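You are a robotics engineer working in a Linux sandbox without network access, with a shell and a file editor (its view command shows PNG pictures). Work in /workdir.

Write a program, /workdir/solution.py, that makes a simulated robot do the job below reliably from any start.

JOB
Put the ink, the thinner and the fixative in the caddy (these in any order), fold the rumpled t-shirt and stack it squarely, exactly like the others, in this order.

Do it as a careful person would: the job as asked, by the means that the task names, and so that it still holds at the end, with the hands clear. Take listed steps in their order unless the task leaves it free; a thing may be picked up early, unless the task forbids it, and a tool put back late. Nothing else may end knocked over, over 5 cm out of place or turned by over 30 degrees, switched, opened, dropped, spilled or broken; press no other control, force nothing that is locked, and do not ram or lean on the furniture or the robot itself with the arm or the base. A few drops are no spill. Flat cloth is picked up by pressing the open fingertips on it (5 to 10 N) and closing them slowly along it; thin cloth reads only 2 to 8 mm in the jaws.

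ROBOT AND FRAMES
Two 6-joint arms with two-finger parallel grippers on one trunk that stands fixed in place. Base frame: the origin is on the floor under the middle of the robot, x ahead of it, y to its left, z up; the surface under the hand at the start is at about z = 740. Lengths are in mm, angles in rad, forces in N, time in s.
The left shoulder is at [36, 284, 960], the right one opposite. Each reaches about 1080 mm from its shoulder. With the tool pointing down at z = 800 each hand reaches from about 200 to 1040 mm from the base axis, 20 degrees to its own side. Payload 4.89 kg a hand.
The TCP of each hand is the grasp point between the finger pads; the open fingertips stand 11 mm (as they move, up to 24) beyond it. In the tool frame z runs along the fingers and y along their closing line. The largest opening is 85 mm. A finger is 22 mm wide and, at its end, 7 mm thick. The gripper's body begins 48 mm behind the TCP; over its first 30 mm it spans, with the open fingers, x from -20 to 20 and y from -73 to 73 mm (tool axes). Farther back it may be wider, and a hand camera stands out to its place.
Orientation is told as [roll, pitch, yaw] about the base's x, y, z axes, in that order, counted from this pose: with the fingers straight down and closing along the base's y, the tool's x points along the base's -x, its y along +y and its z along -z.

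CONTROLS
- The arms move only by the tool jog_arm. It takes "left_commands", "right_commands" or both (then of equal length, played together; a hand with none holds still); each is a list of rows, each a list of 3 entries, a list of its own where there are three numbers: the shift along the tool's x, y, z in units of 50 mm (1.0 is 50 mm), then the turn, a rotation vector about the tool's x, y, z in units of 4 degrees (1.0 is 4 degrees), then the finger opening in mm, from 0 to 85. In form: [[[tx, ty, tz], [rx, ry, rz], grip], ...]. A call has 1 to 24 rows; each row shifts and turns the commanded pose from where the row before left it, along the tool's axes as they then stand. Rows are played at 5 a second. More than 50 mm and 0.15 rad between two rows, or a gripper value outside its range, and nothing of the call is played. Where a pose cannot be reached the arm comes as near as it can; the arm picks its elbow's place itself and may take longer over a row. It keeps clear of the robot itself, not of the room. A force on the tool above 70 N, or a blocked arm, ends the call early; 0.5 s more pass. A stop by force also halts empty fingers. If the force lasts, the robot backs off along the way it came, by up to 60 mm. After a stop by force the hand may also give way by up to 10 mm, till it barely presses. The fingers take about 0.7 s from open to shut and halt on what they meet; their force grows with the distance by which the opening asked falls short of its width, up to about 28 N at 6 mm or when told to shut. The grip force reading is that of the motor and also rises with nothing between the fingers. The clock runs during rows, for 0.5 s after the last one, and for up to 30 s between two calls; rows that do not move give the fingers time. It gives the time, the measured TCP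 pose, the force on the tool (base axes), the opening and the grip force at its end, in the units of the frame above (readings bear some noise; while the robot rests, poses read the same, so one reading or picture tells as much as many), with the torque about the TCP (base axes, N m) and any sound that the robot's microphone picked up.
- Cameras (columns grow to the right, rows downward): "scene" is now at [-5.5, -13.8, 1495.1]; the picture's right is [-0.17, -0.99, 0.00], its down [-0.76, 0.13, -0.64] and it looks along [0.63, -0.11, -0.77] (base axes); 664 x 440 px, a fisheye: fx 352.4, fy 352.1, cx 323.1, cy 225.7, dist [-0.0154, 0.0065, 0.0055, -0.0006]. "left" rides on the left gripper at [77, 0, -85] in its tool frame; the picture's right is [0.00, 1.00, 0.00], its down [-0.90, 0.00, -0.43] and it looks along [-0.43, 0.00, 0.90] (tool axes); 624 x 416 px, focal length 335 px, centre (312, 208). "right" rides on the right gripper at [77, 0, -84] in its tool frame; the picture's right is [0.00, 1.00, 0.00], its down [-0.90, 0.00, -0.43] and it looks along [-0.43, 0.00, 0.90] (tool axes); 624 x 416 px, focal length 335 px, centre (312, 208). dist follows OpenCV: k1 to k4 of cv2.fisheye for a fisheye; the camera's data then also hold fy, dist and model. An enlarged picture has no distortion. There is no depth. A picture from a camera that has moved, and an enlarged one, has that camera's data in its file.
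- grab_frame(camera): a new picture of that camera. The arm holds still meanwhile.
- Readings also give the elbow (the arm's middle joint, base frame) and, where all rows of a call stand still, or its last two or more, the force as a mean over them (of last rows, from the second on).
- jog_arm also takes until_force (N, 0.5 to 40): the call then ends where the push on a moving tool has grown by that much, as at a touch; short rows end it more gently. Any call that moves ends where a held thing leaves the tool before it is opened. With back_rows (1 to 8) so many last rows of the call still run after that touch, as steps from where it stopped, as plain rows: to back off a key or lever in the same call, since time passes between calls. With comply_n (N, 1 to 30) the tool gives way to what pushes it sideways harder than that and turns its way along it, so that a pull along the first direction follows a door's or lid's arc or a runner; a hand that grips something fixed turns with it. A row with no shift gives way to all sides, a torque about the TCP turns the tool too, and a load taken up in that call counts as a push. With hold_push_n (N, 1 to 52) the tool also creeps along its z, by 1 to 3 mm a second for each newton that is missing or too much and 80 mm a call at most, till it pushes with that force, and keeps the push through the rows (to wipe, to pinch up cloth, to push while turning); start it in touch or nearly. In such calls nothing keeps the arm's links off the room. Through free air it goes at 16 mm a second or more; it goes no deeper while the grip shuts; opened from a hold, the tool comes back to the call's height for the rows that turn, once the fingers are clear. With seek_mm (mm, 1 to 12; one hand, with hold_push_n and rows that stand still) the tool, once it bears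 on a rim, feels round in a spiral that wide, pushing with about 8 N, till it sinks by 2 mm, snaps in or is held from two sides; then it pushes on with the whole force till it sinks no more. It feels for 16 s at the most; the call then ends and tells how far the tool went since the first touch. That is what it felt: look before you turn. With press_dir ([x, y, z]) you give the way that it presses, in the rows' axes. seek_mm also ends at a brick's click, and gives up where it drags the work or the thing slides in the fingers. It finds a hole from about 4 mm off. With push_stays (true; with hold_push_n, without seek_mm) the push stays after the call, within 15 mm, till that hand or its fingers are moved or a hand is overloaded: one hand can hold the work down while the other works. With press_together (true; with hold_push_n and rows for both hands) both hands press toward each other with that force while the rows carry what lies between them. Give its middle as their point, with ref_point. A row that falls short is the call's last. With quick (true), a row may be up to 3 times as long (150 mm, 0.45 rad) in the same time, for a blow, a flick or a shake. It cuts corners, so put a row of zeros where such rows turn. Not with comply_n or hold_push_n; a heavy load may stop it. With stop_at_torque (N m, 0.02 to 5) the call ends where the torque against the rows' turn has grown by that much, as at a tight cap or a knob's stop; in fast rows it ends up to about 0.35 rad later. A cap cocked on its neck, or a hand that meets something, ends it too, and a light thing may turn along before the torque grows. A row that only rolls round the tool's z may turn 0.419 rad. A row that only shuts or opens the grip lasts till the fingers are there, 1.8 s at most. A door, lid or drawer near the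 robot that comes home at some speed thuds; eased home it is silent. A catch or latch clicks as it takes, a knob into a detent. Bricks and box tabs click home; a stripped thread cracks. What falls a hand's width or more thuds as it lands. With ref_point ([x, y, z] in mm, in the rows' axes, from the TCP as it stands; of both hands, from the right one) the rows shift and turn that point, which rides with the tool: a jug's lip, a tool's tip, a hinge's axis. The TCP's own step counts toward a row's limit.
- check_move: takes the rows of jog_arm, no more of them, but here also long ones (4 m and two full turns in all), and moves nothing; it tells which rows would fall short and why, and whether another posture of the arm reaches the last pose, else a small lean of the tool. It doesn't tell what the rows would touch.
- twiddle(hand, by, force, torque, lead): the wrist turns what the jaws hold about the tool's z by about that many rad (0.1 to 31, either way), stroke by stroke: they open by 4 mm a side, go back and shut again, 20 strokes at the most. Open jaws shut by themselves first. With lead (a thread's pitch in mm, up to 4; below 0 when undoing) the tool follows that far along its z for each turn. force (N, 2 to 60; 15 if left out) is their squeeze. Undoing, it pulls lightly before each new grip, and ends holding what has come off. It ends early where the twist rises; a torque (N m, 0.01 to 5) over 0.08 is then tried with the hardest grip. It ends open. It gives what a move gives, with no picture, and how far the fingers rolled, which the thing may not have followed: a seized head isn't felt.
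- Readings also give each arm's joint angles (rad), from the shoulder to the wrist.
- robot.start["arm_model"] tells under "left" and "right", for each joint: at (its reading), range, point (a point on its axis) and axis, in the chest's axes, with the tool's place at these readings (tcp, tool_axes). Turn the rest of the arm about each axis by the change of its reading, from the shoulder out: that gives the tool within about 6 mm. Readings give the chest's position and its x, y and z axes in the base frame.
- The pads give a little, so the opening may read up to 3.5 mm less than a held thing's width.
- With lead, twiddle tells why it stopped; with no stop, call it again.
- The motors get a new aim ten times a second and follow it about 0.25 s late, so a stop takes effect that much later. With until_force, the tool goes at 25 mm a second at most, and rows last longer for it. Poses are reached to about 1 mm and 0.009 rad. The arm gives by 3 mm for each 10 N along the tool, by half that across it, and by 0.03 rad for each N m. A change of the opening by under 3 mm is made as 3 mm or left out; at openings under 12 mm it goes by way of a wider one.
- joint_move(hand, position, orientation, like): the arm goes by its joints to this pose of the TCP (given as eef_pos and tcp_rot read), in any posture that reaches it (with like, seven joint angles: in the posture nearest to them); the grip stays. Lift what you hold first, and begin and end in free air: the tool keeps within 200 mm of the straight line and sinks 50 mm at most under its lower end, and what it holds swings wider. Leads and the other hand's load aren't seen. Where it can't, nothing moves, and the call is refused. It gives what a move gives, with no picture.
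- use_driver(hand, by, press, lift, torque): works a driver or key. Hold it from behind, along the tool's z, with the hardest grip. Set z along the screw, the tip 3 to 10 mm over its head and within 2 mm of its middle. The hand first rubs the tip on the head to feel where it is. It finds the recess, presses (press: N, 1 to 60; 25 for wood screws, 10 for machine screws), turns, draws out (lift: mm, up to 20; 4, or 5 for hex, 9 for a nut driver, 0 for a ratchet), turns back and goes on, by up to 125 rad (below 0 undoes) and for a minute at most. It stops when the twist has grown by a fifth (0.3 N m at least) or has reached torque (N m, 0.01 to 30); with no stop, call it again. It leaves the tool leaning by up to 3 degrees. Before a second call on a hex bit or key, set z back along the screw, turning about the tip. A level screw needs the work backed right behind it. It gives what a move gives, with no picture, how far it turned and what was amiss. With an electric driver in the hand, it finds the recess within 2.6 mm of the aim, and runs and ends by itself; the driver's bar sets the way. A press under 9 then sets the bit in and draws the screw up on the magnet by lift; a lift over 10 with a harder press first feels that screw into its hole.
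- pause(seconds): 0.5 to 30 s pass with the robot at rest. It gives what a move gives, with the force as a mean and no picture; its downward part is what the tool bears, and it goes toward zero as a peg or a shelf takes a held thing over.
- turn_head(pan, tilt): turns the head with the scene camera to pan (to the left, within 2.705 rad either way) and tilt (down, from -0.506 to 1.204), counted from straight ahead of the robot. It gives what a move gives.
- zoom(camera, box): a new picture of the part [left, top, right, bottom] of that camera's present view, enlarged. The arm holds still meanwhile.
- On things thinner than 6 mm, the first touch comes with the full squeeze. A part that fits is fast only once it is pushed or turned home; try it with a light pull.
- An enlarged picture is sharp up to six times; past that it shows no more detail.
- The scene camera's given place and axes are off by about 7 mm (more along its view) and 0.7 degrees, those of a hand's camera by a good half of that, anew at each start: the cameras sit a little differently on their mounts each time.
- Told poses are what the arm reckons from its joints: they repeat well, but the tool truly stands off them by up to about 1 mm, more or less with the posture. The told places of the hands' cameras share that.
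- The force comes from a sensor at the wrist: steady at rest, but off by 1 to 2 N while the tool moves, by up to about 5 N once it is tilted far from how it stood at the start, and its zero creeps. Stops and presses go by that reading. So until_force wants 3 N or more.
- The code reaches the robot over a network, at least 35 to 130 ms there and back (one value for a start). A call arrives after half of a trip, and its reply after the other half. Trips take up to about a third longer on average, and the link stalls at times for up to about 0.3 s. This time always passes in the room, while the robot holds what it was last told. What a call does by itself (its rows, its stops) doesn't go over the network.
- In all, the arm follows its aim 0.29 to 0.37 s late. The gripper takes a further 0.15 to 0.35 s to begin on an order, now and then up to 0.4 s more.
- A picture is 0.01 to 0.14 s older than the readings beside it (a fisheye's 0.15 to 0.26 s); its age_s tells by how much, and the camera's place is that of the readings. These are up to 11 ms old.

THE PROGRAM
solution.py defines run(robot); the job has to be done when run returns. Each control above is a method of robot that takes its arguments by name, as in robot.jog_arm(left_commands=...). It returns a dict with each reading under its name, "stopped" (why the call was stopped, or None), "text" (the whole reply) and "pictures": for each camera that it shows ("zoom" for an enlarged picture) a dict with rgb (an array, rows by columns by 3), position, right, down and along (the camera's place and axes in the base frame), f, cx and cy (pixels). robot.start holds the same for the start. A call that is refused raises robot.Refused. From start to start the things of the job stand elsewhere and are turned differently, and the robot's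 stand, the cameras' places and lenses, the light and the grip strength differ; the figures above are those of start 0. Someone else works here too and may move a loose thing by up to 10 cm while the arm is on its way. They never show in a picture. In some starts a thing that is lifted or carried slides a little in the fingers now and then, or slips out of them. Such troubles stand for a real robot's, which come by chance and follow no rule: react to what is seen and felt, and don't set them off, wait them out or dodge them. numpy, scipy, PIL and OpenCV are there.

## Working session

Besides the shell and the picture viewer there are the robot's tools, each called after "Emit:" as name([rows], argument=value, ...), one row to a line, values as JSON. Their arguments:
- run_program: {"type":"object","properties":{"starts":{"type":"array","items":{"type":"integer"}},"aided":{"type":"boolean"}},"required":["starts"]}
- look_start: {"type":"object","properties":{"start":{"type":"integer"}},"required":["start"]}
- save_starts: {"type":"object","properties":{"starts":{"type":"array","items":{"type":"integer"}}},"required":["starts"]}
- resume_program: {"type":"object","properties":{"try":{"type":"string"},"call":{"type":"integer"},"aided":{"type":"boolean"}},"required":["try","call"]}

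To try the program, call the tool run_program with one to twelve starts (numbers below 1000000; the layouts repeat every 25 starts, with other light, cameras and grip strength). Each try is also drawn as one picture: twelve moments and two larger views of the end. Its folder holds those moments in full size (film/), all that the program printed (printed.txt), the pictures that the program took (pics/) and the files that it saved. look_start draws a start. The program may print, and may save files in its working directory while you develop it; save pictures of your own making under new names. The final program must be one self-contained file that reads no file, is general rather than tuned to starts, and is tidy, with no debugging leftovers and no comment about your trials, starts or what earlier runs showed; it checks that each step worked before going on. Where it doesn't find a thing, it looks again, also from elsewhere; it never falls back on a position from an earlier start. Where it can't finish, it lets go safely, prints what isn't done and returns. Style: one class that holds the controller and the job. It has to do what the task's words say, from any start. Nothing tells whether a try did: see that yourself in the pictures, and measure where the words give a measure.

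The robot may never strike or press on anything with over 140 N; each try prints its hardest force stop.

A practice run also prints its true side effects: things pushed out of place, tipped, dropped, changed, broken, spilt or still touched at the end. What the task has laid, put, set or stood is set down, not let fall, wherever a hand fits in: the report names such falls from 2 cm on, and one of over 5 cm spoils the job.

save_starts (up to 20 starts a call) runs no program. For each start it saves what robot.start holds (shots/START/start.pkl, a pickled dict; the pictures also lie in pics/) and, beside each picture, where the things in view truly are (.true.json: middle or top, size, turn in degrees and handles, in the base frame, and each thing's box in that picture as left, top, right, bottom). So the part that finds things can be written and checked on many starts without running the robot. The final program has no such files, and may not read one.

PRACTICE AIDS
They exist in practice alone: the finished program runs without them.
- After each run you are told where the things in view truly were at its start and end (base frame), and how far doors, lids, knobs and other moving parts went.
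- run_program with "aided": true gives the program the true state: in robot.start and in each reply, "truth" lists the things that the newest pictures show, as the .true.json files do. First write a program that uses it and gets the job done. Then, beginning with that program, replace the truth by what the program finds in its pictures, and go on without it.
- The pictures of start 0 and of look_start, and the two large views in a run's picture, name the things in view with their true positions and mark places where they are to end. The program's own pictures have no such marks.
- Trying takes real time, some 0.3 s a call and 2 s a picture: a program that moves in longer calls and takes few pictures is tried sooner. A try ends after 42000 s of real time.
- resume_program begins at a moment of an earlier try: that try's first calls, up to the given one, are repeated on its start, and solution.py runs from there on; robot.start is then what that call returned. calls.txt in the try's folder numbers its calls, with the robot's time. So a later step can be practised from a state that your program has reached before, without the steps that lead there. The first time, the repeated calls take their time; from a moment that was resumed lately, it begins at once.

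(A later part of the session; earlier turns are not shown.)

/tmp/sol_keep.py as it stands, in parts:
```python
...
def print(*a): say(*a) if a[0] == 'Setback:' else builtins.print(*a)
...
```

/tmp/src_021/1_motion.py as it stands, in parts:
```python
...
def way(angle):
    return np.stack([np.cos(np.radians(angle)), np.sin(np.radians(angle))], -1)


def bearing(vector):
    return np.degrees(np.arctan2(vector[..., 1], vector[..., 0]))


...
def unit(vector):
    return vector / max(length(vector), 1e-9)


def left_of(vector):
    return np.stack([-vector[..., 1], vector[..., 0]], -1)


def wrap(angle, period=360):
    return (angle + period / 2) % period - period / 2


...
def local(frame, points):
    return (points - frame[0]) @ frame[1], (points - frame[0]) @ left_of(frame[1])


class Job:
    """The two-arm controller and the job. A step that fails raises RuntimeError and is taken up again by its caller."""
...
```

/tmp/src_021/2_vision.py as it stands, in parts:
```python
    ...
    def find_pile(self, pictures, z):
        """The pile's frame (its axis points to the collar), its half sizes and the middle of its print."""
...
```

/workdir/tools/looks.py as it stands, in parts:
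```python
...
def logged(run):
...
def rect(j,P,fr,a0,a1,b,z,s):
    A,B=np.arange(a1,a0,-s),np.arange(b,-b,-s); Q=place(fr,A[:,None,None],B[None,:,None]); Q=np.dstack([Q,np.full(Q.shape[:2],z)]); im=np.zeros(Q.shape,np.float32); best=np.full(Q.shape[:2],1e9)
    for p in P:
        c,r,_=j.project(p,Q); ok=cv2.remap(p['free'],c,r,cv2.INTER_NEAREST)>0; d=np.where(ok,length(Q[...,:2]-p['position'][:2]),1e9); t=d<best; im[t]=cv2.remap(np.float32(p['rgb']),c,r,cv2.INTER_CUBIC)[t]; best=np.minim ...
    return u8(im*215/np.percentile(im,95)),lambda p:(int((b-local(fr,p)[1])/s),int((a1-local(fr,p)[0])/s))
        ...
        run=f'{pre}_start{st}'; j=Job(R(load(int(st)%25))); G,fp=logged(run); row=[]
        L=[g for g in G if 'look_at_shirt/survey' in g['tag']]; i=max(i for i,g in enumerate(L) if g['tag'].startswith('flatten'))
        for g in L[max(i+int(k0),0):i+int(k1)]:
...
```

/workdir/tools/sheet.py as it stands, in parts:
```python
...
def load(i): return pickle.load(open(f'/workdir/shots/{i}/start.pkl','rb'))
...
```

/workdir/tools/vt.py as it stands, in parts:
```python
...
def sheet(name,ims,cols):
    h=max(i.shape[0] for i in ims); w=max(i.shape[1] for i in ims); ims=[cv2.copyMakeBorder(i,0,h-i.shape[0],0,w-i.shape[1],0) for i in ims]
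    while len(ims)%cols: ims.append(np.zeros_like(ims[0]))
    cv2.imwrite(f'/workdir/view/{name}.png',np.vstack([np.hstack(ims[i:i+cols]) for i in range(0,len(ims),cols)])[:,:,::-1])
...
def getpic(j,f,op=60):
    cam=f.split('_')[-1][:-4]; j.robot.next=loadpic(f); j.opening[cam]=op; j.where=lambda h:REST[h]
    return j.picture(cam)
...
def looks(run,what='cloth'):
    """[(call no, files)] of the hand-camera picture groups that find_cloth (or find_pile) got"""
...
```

View /workdir/view/a.png

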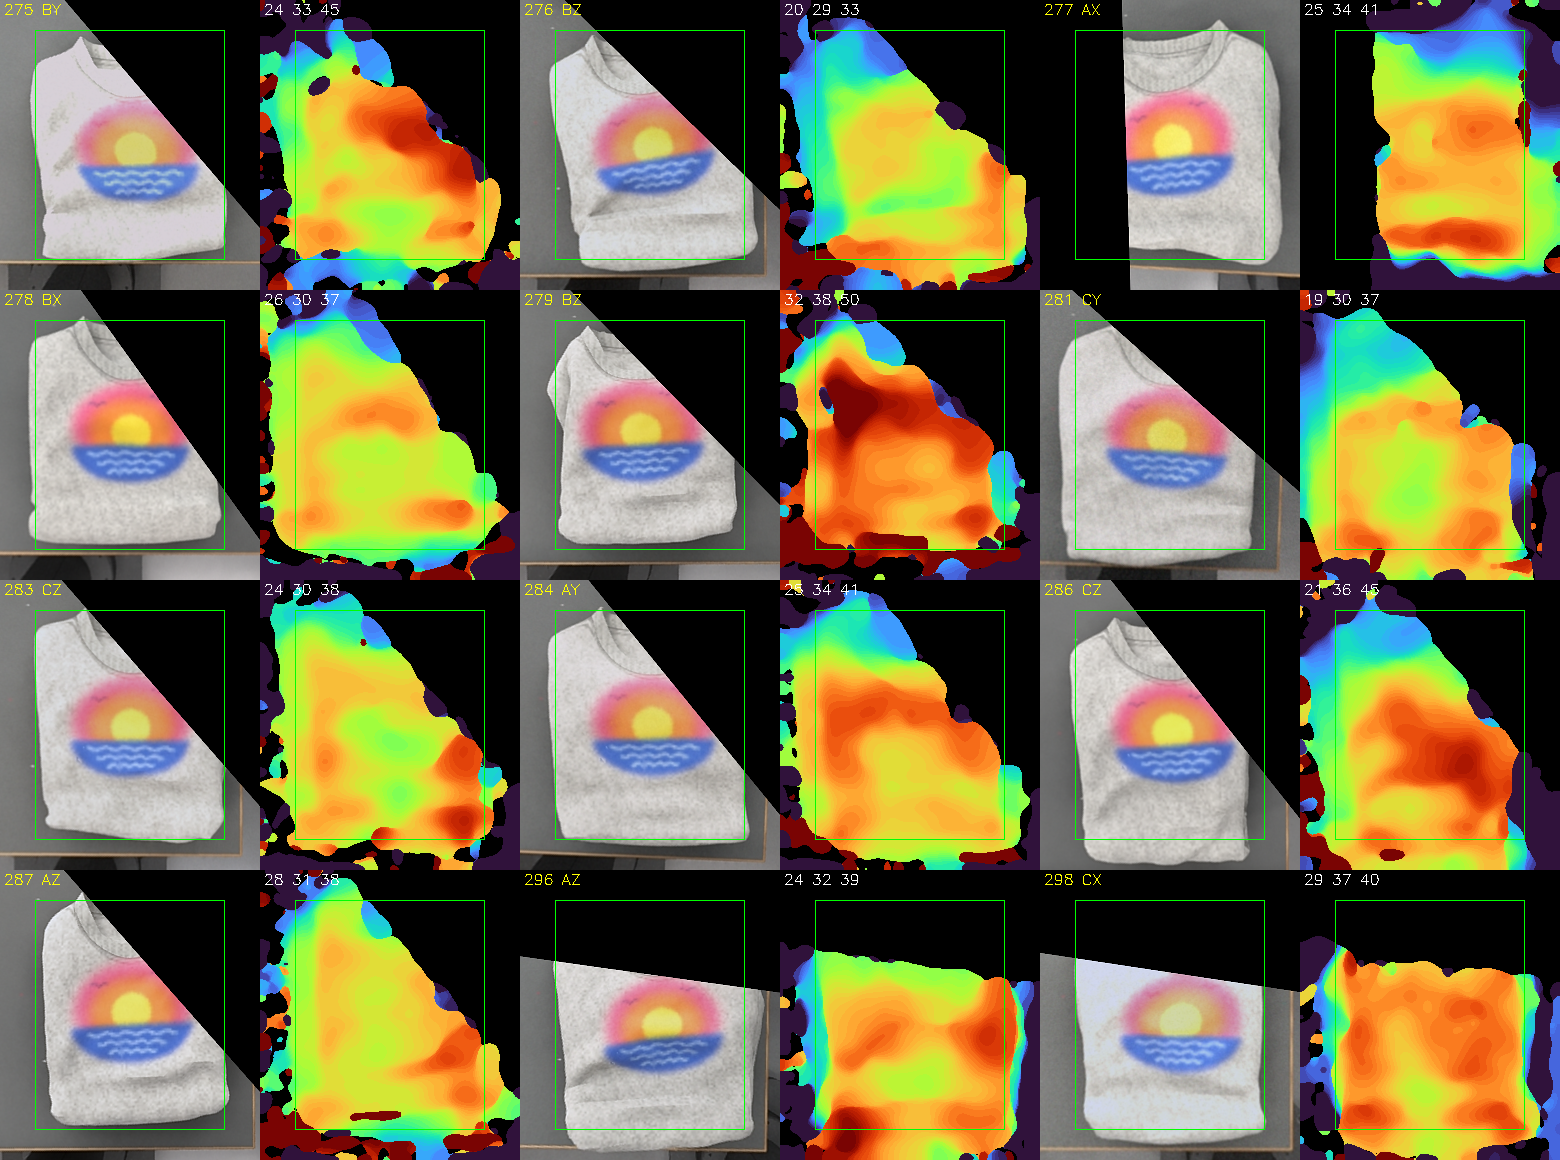

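```bash
cd /workdir; for s in 275 276 277 278 279 281 283 284 286 287 296 298; do echo "== $s $(head -1 runs/021_start$s/log.txt)"; grep -E "^   (packet|end_corners|collar_offset)" runs/021_start$s/log.txt | sed 's/array//g; s/\.,/,/g; s/  */ /g; s/\(\.[0-9]\)[0-9]*/\1/g' | tr '\n' ';' | cut -c1-330; echo; done; cat > /tmp/fault.py <<'EOF'
import sys; A_=sys.argv; __name__='x'; exec(open('/workdir/tools/looks.py').read())
for st in A_[2:]:
    run=f'{A_[1]}_start{st}'; j=Job(R(load(int(st)%25))); G,_=logged(run); f0=[g for g in G if 'measure_pile' in g['tag']][-1]['f'][:2]; f1=[g for g in G if 'stack_fault' in g['tag']][-1]['f']
    fr,half,m0=j.find_pile([getpic(j,f) for f in f0],777); now=j.find_pile([getpic(j,f) for f in f1],798); c=np.array(local(fr,now[0][0]))
    print(st,'pile',2*half,'stack',2*now[1],'centre',c,'turn %.1f'%wrap(bearing(now[0][1])-bearing(fr[1])),'print',np.array(local(fr,now[2]))-local(fr,m0))
EOF
python3 /tmp/fault.py 021 275 276 277 278 279 281 283 284 286 287 296 298; grep -v "^[0-9]* t=.*n[0-9]* " runs/021_start284/log.txt | grep -v "PIC" | cut -c1-200 | sed 's/array//g; s/  */ /g' | sed -n 8,24p
```

```text
== 275 layout 0 BY
 end_corners [[424.1 70.1] [431.4 -63.6]]; packet 228.4 [([-87.2, 100.5]), ([-94.4, 99.2]), ([-93.8, 93.4])]; end_corners [[209.3 68.9] [209.9 -69.8]]; collar_offset ((-4.9), (-4.7));

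== 276 layout 1 BZ
 end_corners [[412.4 67.5] [410.8 -65.8]]; packet 233.8 [([-91.4, 92.1]), ([-94.8, 92.6]), ([-91.8, 91.7])]; end_corners [[217.3 67.5] [219.2 -68. ]]; collar_offset ((11.1), (19.8)); collar_offset ((-0.4), (3.1));

== 277 layout 2 AX
 end_corners [[417.2 60.7] [402.3 -75.5]]; packet 232.0 [([-112.7, 87.1]), ([-109.8, 101.6]), ([-107.3, 105.9])]; end_corners [[192.1 81.1] [210.3 -80.8]]; collar_offset None; collar_offset ((-9.3), (3.5)); collar_offset ((4.8), (21.8)); collar_offset None; collar_offset ((0.6), (18.1));

== 278 layout 3 BX
 end_corners [[416.3 72.4] [423.8 -64.9]]; packet 221.3 [([-98.8, 94.8]), ([-92. , 96.2]), ([-96. , 95.8])]; end_corners [[194.8 71.8] [197.4 -72. ]]; collar_offset ((-10.1), (-24.0)); collar_offset ((0.7), (-0.4));

== 279 layout 4 BZ
 end_corners [[431.2 65.3] [430.2 -68. ]]; packet 216.2 [([-89.5, 93.3]), ([-91.5, 94.4]), ([-90.5, 90.4])]; end_corners [[199.7 66.4] [201.2 -66.5]]; collar_offset ((6.2), (3.0));

== 281 layout 6 CY
 end_corners [[418.9 74. ] [425.7 -65. ]]; packet 229.3 [([-89.1, 95.7]), ([-91.9, 98. ]), ([-93.9, 94.1])]; end_corners [[212.9 69.8] [213.2 -69.5]]; collar_offset ((13.2), (-17.8)); collar_offset ((-3.4), (-2.1));

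== 283 layout 8 CZ
 end_corners [[436.9 63.9] [432. -66.8]]; packet 225.9 [([-100.2, 99.5]), ([-96. , 95.8]), ([-93. , 93.8])]; end_corners [[207.1 68.6] [210.9 -68.8]]; collar_offset ((3.9), (23.2)); collar_offset ((-4.3), (-2.1));

== 284 layout 9 AY
 end_corners [[418.2 75.9] [415.4 -69.8]]; packet 222.5 [([-96. , 98.1]), ([-97.1, 100.6]), ([-98.7, 99.3])]; end_corners [[204.7 75.3] [209.4 -75. ]]; collar_offset ((13.4), (-0.2)); collar_offset ((-1.2), (0.4));

== 286 layout 11 CZ
 end_corners [[411.3 71. ] [379.6 -58.7]]; packet 240.9 [([-86.9, 89.6]), ([-88.4, 91.7]), ([-85.9, 88.3])]; end_corners [[227.5 67.8] [229.2 -64. ]]; collar_offset ((20.7), (-0.8)); collar_offset ((-2.1), (-0.9));

== 287 layout 12 AZ
 end_corners [[420.9 63.8] [418.9 -65.9]]; packet 213.2 [([-92. , 89.2]), ([-94.9, 91.9]), ([-93.1, 93. ])]; end_corners [[194.7 68.6] [196.9 -69.1]]; collar_offset ((3.5), (-1.9));

== 296 layout 21 AZ
 end_corners [[403.7 76.8] [402.8 -67.4]]; packet 235.5 [([-92.3, 95.8]), ([-94.8, 105.1]), ([-95.9, 98.1])]; end_corners [[219.2 74.4] [208.9 -71.9]]; collar_offset None; collar_offset ((14.8), (16.6)); collar_offset ((-7.4), (-7.9));

== 298 layout 23 CX
 end_corners [[404. 80.7] [395.8 -64.8]]; packet 226.4 [([-87. , 101.3]), ([-87.3, 98.7]), ([-92.3, 93.2])]; end_corners [[202.2 69.2] [200. -69.2]]; collar_offset None; collar_offset ((17.9), (-5.1)); collar_offset None; collar_offset ((0.2), (-5.9));

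275 pile [209.6 176.1] stack [216.1 183. ] centre [-3.4  4.3] turn 1.8 print [ 2.7 -1.3]
276 pile [208.2 174.7] stack [231.8 193. ] centre [-2.7 -7.2] turn 3.8 print [11.6 -3. ]
277 pile [209.  181.1] stack [221.5 205.8] centre [ 0.7 -5.5] turn -1.7 print [10.6 -2.3]
278 pile [208. 176.] stack [218. 186.] centre [3. 9.] turn 0.0 print [12.6 -0.2]
279 pile [206.5 175.1] stack [214.1 182.2] centre [2.7 4.6] turn 2.6 print [13.6  8.9]
281 pile [214. 176.] stack [238. 194.] centre [-8. 11.] turn 0.0 print [7.4 4.4]
283 pile [209.4 175.6] stack [222. 194.] centre [-0.  -3.1] turn -2.4 print [8.6 2.9]
284 pile [207.4 175.5] stack [229.1 192.7] centre [-2.6  2.9] turn 0.7 print [ 8.3 -0.9]
286 pile [206. 174.] stack [242. 170.] centre [-14.   8.] turn 0.0 print [ 3.2 -5.9]
287 pile [208.4 176.1] stack [221.3 182.3] centre [ 7.4 -5. ] turn -0.2 print [15.8  1.2]
296 pile [216.4 175.4] stack [240.  195.5] centre [-9.  -9.3] turn 4.4 print [  4.3 -12.9]
298 pile [216.4 172.5] stack [233.2 180.9] centre [-6.8  1.3] turn 1.2 print [ 3.2 -9.5]
 pull_taut 480.5238079083783
 flat_frame None
 room 31 {'left': (([ 550., 422., 740., 0., 0., -107., 0.]), ([ 820., 250., 747., 0., 0., -115., 0.])), 'right': (([464., 141., 740., 0., 0., 73., 0.]), a
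 widths None {'left': 3.2, 'right': 3.5}
 pull_taut 302.9129439638549
 flat_frame None
 room 38 {'left': (([ 605., 430., 740., 0., 0., -117., 0.]), ([ 830., 403., 747., 0., 0., -110., 0.])), 'right': (([405., 45., 740., 0., 0., 63., 0.]), a
 widths None {'left': 2.7, 'right': 3.5}
 pull_taut 479.83083881143136
 flat_frame None
 room 31 {'left': (([ 559., 454., 740., 0., 0., -110., 0.]), ([ 820., 250., 747., 0., 0., -115., 0.])), 'right': (([454., 171., 740., 0., 0., 70., 0.]), a
 widths None {'left': 3.2, 'right': 3.5}
 pull_taut 304.0898051161937
 flat_frame (([396.9, 268.7]), ([ 0.9, -0.4]))
 collar_lane 4.0
 room 48 {'left': (([401., 33., 740., 0., -0., -24., 0.]), ([499., 251., 763., -14., -32., -51., 0.])), 'right': (([726., -29., 740., 0., -0., -24., 0.]), ([761., 5
 widths None {'left': 2.7, 'right': 3.2}
```

```bash
cd /workdir; cat > /tmp/first.py <<'EOF'
import sys; A_=sys.argv; __name__='x'; exec(open('/workdir/tools/looks.py').read()); ims=[]
for st in A_[3:]:
    run=f'{A_[1]}_start{st}'; j=Job(R(load(int(st)%25))); G,fp=logged(run)
    L=[g for g in G if 'look_at_shirt/survey' in g['tag'] and g['tag'].startswith('flatten')]; k=[i for i,g in enumerate(L) if len(g['marks'])==2][0]
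    for g,h,s in ((L[k],150,.8),(L[k+1],281,1.5)):
        if not g['marks']: continue
        a,b=g['marks'][0][0],g['marks'][1][0]; ax=-left_of(unit(a-b)); fr=((a+b)/2+(0 if h==150 else 170)*ax,ax)
        im,px_=rect(j,[getpic(j,f) for f in g['f']],fr,-h,h,h,748,s); im=cv2.resize(im,(375,375))
        for a,b,yaw in g['marks']: cv2.line(im,px_(a+18*left_of(way(yaw))),px_(a-18*left_of(way(yaw))),(255,0,0),1)
        cv2.putText(im,'%s %d'%(st,g['t']),(3,12),0,.45,(255,255,0)); ims.append(im)
sheet(A_[2],ims,4)
EOF
python3 /tmp/first.py 021 a 275 276 278 279 281 284 287 296
```

```text
(no output)
```

```bash
cd /workdir; ls; wc -l src/*.py tools/dev.py; cat src/1_motion.py
```

```text
exp
pics
runs
shots
solution.py
src
start0
tools
view
  332 src/1_motion.py
  264 src/2_vision.py
  178 src/3_bottles.py
  698 src/4_shirt.py
  110 tools/dev.py
 1582 total
"""Puts three bottles in a caddy, then folds a rumpled t-shirt and stacks it on the pile of folded ones.

Lengths are in mm, angles in degrees.
A pose is [x, y, z, lean x, lean y, yaw, opening]: where the shut fingertips are, which way and how far the fingers
lean off the vertical, and their turn. A track is a list of poses; tracks of the two hands are played in step.
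A frame is (origin, axis) on the table; a point in it is (along the axis, to the left of it).
A box is (frame, half sizes, height of its top).
"""
import itertools

import cv2
import numpy as np
from scipy import ndimage, optimize
from scipy.spatial import cKDTree
from scipy.spatial.transform import Rotation

TABLE, TABLE_DEPTH, HOVER = 740.0, 797.0, 870.0
SIDE = {"left": 1, "right": -1}
BASE = {hand: np.array([60.0, 420.0 * side]) for hand, side in SIDE.items()}
REST = {"left": np.array([430.0, 560, 1080, 0, 0, -60, 36]), "right": np.array([430.0, -450, 1080, 0, 0, 60, 36])}
DOWN = np.diag([-1.0, 1.0, -1.0])
UP = np.array([0.0, 0.0, 1.0])
FINGERTIP = 24.0

CELL = 2.0
GRID = np.stack(np.meshgrid(np.arange(100, 1400, CELL), np.arange(-750, 950, CELL), indexing="ij"), -1)
BOTTLE_HUES = {"ink": (315, 368), "thinner": (36, 66), "fixative": (216, 250)}
CADDY_HUES = (180, 213)
SKY_HUES, SEA_HUES = (320, 385), (208, 250)
PANS = (-0.05, -0.4, 0.35)
NARROW, WIDE = (-150, 0), (-300, -110, 80)
BOTTLE_GRIP = TABLE + 36
TIME_LIMIT = 900.0
STACK_TOLERANCE = 25.0
ROLLS = (35, 18, 0)

# Half of the flat shirt, from the collar to the hem, and the size that it is folded to.
SHIRT = np.array([(0, 55), (30, 100), (60, 145), (112, 230), (185, 195), (230, 156), (445, 156)], float)
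FOLDED_LENGTH, FOLDED_HALF_WIDTH = 222.0, 89.0
HEM_INSET, HEM_OPENING, FOLD_INSET, STACK_ROLLS = 19, 36, 22, (30, 18)
# Parts of a side to fold it by: how far from the collar, how closely to keep to that, and the cloth that the crease takes.
SLEEVE, SEAM, CORNER, STRAY_CORNER = (125, 0.35, 17), (355, 2.0, 14), (500, 1.0, 16), (500, 0.3, 0)


def way(angle):
    return np.stack([np.cos(np.radians(angle)), np.sin(np.radians(angle))], -1)


def bearing(vector):
    return np.degrees(np.arctan2(vector[..., 1], vector[..., 0]))


def length(vector):
    return np.linalg.norm(vector, axis=-1)


def unit(vector):
    return vector / max(length(vector), 1e-9)


def left_of(vector):
    return np.stack([-vector[..., 1], vector[..., 0]], -1)


def wrap(angle, period=360):
    return (angle + period / 2) % period - period / 2


def place(frame, along, across=0.0):
    return frame[0] + along * frame[1] + across * left_of(frame[1])


def shifted(frame, along, across, turn):
    return place(frame, along, across), way(bearing(frame[1]) + turn)


def local(frame, points):
    return (points - frame[0]) @ frame[1], (points - frame[0]) @ left_of(frame[1])


class Job:
    """The two-arm controller and the job. A step that fails raises RuntimeError and is taken up again by its caller."""

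    def __init__(self, robot):
        self.robot = robot
        self.state = robot.start
        self.setbacks = (RuntimeError, ValueError, robot.Refused)
        self.opening = {hand: 85.0 for hand in SIDE}
        self.boxes = {}
        self.table = self.pile = None
        self.cloth = self.outline = self.cloth_tree = self.cloth_centre = None
        self.face_up = False

    # ---------------------------------------------------------------- the arms

    @staticmethod
    def pose(point, z, yaw, opening, lean=(0.0, 0.0)):
        return np.array([point[0], point[1], z, lean[0], lean[1], yaw, opening], float)

    @staticmethod
    def altered(pose, z=None, opening=None):
        return np.array([*pose[:2], pose[2] if z is None else z, *pose[3:6], pose[6] if opening is None else opening])

    @staticmethod
    def axes(pose):
        """The tool's axes, as columns."""
        lean = cv2.Rodrigues(np.radians([pose[4], -pose[3], 0.0]))[0]
        return lean @ cv2.Rodrigues(np.radians([0.0, 0.0, pose[5]]))[0] @ DOWN

    def backed(self, pose):
        """The pose drawn back along its fingers, to above all things on the table."""
        fingers = self.axes(pose)[:, 2]
        return pose + np.append(fingers * max(HOVER - pose[2], 0) / fingers[2], np.zeros(4))

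    def where(self, hand):
        """The measured pose, with its yaw counted the way the wrist is wound."""
        axes = Rotation.from_euler("xyz", self.state[hand + "_tcp_rot"]).as_matrix() @ DOWN
        tip = np.array(self.state[hand + "_eef_pos"]) + FINGERTIP * axes[:, 2]
        lean = unit(axes[:2, 2]) * np.degrees(np.arccos(min(-axes[2, 2], 1.0)))
        turn = self.axes(self.pose(tip, 0, 0, 0, lean)).T @ axes
        joints = np.degrees(self.state[hand + "_joint angles"])
        wound = SIDE[hand] * (joints[6] - joints[0])
        return self.pose(tip, tip[2], wound + wrap(-bearing(turn[:2, 0]) - wound), self.opening[hand], lean)

    def posture(self, hand, pose):
        """The tool's axes, the arm's forward direction, shoulder to forearm's end, and the wrist's roll."""
        axes = self.axes(pose)
        wrist = pose[:3] - (242 + FINGERTIP) * axes[:, 2] - [*BASE[hand], 960]
        heading = bearing(wrist) + SIDE[hand] * np.degrees(np.arcsin(134 / max(length(wrist[:2]), 140)))
        ahead = np.append(way(heading), 0)
        (x, y, z), (ax, ay, _) = axes[:, 2], ahead
        link = unit(np.array([-z * ax, -z * ay, x * ax + y * ay]))
        forearm_end = wrist - 100 * link
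        roll = bearing(-(link @ axes))
        roll += 360 * np.round((pose[5] - heading - roll) / 360)
        return axes, ahead, np.array([forearm_end @ ahead, forearm_end[2]]), roll

    def strain(self, hand, pose):
        """How far a pose is beyond the arm's reach or, below zero, too near its shoulder."""
        forward, up = self.posture(hand, pose)[2]
        span = np.hypot(max(forward, 0), up)
        return span - np.clip(span, 160, 803)

    def fit(self, hand, pose):
        """The pose with the extra lean that the arm needs to reach it, and a yaw that the wrist can give."""
        sign = np.sign(self.strain(hand, pose))
        if sign:
            lean = self.pose((0, 0), 0, 0, 0, sign * way(bearing(pose[:2] - BASE[hand]) + 8 * SIDE[hand]))
            low, high = 0.0, 66.0
            for _ in range(8):
                middle = (low + high) / 2
                strain = sign * self.strain(hand, pose + middle * lean)
                more = strain > 0 and (sign < 0 or self.strain(hand, pose + (middle + 1) * lean) < strain)
                low, high = (middle, high) if more else (low, middle)
            pose = pose + high * lean
        roll = self.posture(hand, pose)[3]
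        return pose - self.pose((0, 0), 0, roll - np.clip(roll, -168, 168), 0)

    def body(self, hand, pose):
        """Balls (x, y, z, radius) that cover the arm; the first thirty are the upper arm, the last ten the fingers."""
        axes, ahead, reach, _ = self.posture(hand, pose)
        x, y, z = axes.T
        span = np.clip(length(reach), 40, 816)
        raised = bearing(reach) + np.degrees(np.arccos((425 ** 2 + span ** 2 - 392 ** 2) / (850 * span)))
        shoulder = np.append(BASE[hand], 960)
        elbow, forearm_end = (shoulder + a * ahead + b * UP for a, b in (425 * way(raised), reach))
        inward = -SIDE[hand] * np.append(left_of(ahead), 0)
        tcp = pose[:3] - FINGERTIP * z
        wrist = tcp - 242 * z
        links = [(shoulder + 136 * inward, shoulder + 136 * inward + 0.1 * (elbow - shoulder), 86),
                 (shoulder + 138 * inward, elbow + 138 * inward, 62),
                 (elbow + 80 * inward, elbow + 155 * inward - 0.1 * (elbow - shoulder), 96),
                 (elbow, forearm_end, 62), (forearm_end, forearm_end + 144 * inward, 50),
                 (forearm_end + 134 * inward, wrist, 48),
                 (wrist - 20 * z, tcp - 100 * z, 45), (tcp - 65 * z + 40 * y, tcp - 65 * z - 40 * y, 24),
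                 (tcp - 95 * z + 60 * x, tcp - 95 * z + 85 * x, 25), (tcp - 110 * z - 30 * x, tcp - 110 * z - 50 * x, 22),
                 (tcp - 50 * z, tcp + 14 * z, 16)]
        ends = np.array([[[*a, radius], [*b, radius]] for a, b, radius in links])
        share = np.linspace(0, 1, 10)[:, None]
        return (ends[:, :1] * (1 - share) + ends[:, 1:] * share).reshape(-1, 4)

    @staticmethod
    def gap(first, second):
        return (length(first[:, None, :3] - second[:, :3]) - first[:, None, 3] - second[:, 3]).min()

    @staticmethod
    def off_box(box, points):
        """Level distance from a box; below zero inside it."""
        along, across = np.abs(local(box[0], points)) - np.reshape(box[1], (2,) + (1,) * (np.ndim(points) - 1))
        return np.hypot(np.maximum(along, 0), np.maximum(across, 0)) + np.minimum(np.maximum(along, across), 0)

    def wall_room(self, body):
        """How far an arm keeps off the wall behind the table."""
        return TABLE_DEPTH - (local(self.table, body[:, :2])[0] + body[:, 3]).max() if self.table else np.inf

    def headroom(self, body):
        """How far an arm, its fingers aside, keeps off the wall, the table and the things on it."""
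        balls = body[:-10]
        room = balls[:, 2] - TABLE
        for box in self.boxes.values():
            room = np.minimum(room, np.hypot(np.maximum(self.off_box(box, balls[:, :2]), 0),
                                             np.maximum(balls[:, 2] - box[2], 0)))
        return min((room - balls[:, 3]).min(), self.wall_room(body))

    def clearance(self, poses):
        """How far the arms keep off each other and off the wall."""
        bodies = [self.body(hand, poses[hand]) for hand in SIDE]
        return min(self.gap(*bodies), *map(self.wall_room, bodies))

    def row(self, start, goal):
        before, after = self.axes(start), self.axes(goal)
        shift = goal[:3] - start[:3] - FINGERTIP * (after - before)[:, 2]
        return shift @ before, cv2.Rodrigues(before.T @ after)[0].ravel()

    def leg(self, hand, start, goal, count):
        """Poses that the arm can reach, in even steps from where it is to a goal."""
        poses = np.array([self.fit(hand, pose) for pose in np.linspace(start, goal, count + 1)])
        return poses + np.linspace(start - poses[0], np.zeros(7), count + 1)

    def move(self, tracks, step=45.0, **options):
        """Leads the hands through their tracks; tells whether they got there."""
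        now = {hand: self.where(hand) for hand in SIDE}
        rows, aims = {hand: [] for hand in tracks}, []
        least_gap = min(self.clearance(now) - 5, 0)
        for goals in zip(*tracks.values()):
            goals = {hand: self.fit(hand, goal) for hand, goal in zip(tracks, goals)}
            count, excess = 0, np.inf
            while excess > 1:
                count = max(count + 1, int(np.ceil(count * min(excess, 60))))
                if count > 150:
                    raise RuntimeError("no smooth way for the arm")
                legs = {hand: self.leg(hand, now[hand], goal, count) for hand, goal in goals.items()}
                steps = {hand: [self.row(a, b) for a, b in zip(leg, leg[1:])] for hand, leg in legs.items()}
                excess = max(max(length(shift) / step, length(turn) / 0.14)
                             for leg in steps.values() for shift, turn in leg)
            for index in range(count, 0, -2):
                if self.clearance({**now, **{hand: leg[index] for hand, leg in legs.items()}}) < least_gap:
                    raise RuntimeError("an arm would meet the other or the wall")
            aims += list(zip(*legs.values()))[1:]
            for hand, goal in goals.items():
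                rows[hand] += [[(shift / 50).tolist(), (np.degrees(turn) / 4).tolist(), float(goal[6])]
                               for shift, turn in steps[hand]]
                now[hand] = legs[hand][-1]
        for first in range(0, len(aims), 24):
            self.play({hand: rows[hand][first:first + 24] for hand in rows}, **options)
            misses = [length(self.where(hand)[:3] - aim[:3]) for hand, aim in zip(rows, aims[:first + 24][-1])]
            if self.state["stopped"] or max(misses) > 20:
                return False
        return True

    def play(self, rows, **options):
        self.state = self.robot.jog_arm(**{hand + "_commands": rows[hand] for hand in rows}, **options)
        self.opening.update({hand: rows[hand][-1][2] for hand in rows})

    def fingers(self, hands, opening, rows=1, **options):
        self.play({hand: [[[0, 0, 0], [0, 0, 0], float(opening)]] * rows for hand in hands}, **options)

    def width(self, hand):
        return self.state[hand + "_gripper_width"]

    def travel(self, goals):
        """Takes hands through the air to their goals, and the others to rest, by a route that keeps the arms apart."""
        now = {hand: self.where(hand) for hand in SIDE}
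        low = {hand: [self.backed(pose)] for hand, pose in now.items() if pose[2] < HOVER - 15}
        if low:
            self.move(low)
            now = {hand: self.where(hand) for hand in SIDE}
        rest = {hand: self.altered(REST[hand], opening=self.opening[hand]) for hand in SIDE}
        goals = {hand: self.fit(hand, goal) for hand, goal in goals.items()}
        end = {**rest, **goals}

        def least_gap(route):
            return min(self.clearance({hand: self.fit(hand, a[hand] + share * (b[hand] - a[hand])) for hand in SIDE})
                       for a, b in zip([now] + route, route) for share in np.linspace(0.1, 1, 8))

        routes = [[end]] + [[{**now, hand: end[hand]}, end] for hand in SIDE]
        routes += [[{**now, first: rest[first]}, {**end, first: rest[first]}, end] for first in SIDE] + [[rest, end]]
        enough = min(40, self.clearance(end) - 5, self.clearance(now) - 5)
        route = next((route for route in routes if least_gap(route) >= enough), None) or max(routes, key=least_gap)
        if not self.move({hand: [stage[hand] for stage in route] for hand in SIDE}):
            raise RuntimeError("an arm was stopped on its way")

    def choose(self, options, twists=(0,)):
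        """Of several sets of tracks, each with the cameras on either side, the best one, and the room that it leaves."""
        best, best_score, best_room = None, -np.inf, None
        for tracks in options:
            choices = []
            for hand, track in tracks.items():
                unturned = self.posture(hand, self.fit(hand, self.pose(track[0], track[0][2], 0, 0, track[0][3:5])))[3]
                roll = wrap(track[0][5] + unturned, 180)
                turns = np.array([roll, roll - np.copysign(180, roll)]) - unturned - track[0][5]
                choices.append([self.rated(hand, track, turn, twist) for turn in turns for twist in twists])
            for chosen in itertools.product(*choices):
                room = min(choice["room"] for choice in chosen)
                cost = sum(choice["cost"] for choice in chosen)
                if len(chosen) == 2 and min(room, 30) - cost > best_score:
                    room = min(room, *map(self.gap, chosen[0]["bodies"], chosen[1]["bodies"]))
                score = min(room, 30) + 5 * min(room - 8, 0) - cost
                if score > best_score:
                    best, best_score, best_room = dict(zip(tracks, (choice["track"] for choice in chosen))), score, room
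            if best_score > 22:
                break
        return best, best_room

    def best_tracks(self, options, twists=(0,)):
        tracks, room = self.choose(options, twists)
        if room < 3:
            raise RuntimeError("no room for the hands")
        return tracks

    def rated(self, hand, track, turn, twist):
        """A track twisted so that both fingertips meet the table at its start, with its room and its drawbacks."""
        turned = np.array(track)
        for twist in twist + np.array(sorted(range(-90, 91, 5), key=abs)):
            turned[:, 5] = np.array(track)[:, 5] + turn + twist
            slope = abs(self.axes(self.fit(hand, turned[0]))[2, 1])
            if slope < 0.09:
                break
        fitted = np.array([self.fit(hand, pose) for pose in turned])
        bodies = [self.body(hand, pose) for pose in (self.backed(fitted[0]), *fitted, self.backed(fitted[-1]))]
        unwound, lean = np.abs(fitted[:, 5] - turned[:, 5]), length(fitted[0, 3:5])
        cost = unwound[0] + 0.3 * unwound.max() + 0.01 * abs(turned[0, 5] - REST[hand][5]) + 0.15 * (abs(twist) + lean)
        room = min(*map(self.headroom, bodies), 5 * (62 - length(fitted[:, 3:5]).max()), 400 * (0.25 - slope),
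                   60 - 15 * max(self.strain(hand, pose) for pose in fitted))
        return {"track": list(turned), "bodies": bodies, "room": room, "cost": cost}

    def lean_needed(self, hand, points, z):
        """The lean with which a hand reaches these points at a height; large where it can't."""
        ranges = np.arange(600, 1101, 25.0)
        leans = [length(self.fit("left", self.pose(BASE["left"] + [r, 0], z, 0, 0))[3:5]) for r in ranges]
        distance = length(points - BASE[hand])
        return np.interp(distance, ranges, leans) + np.maximum(distance - 1050, 0) + np.maximum(280 - distance, 0)
```

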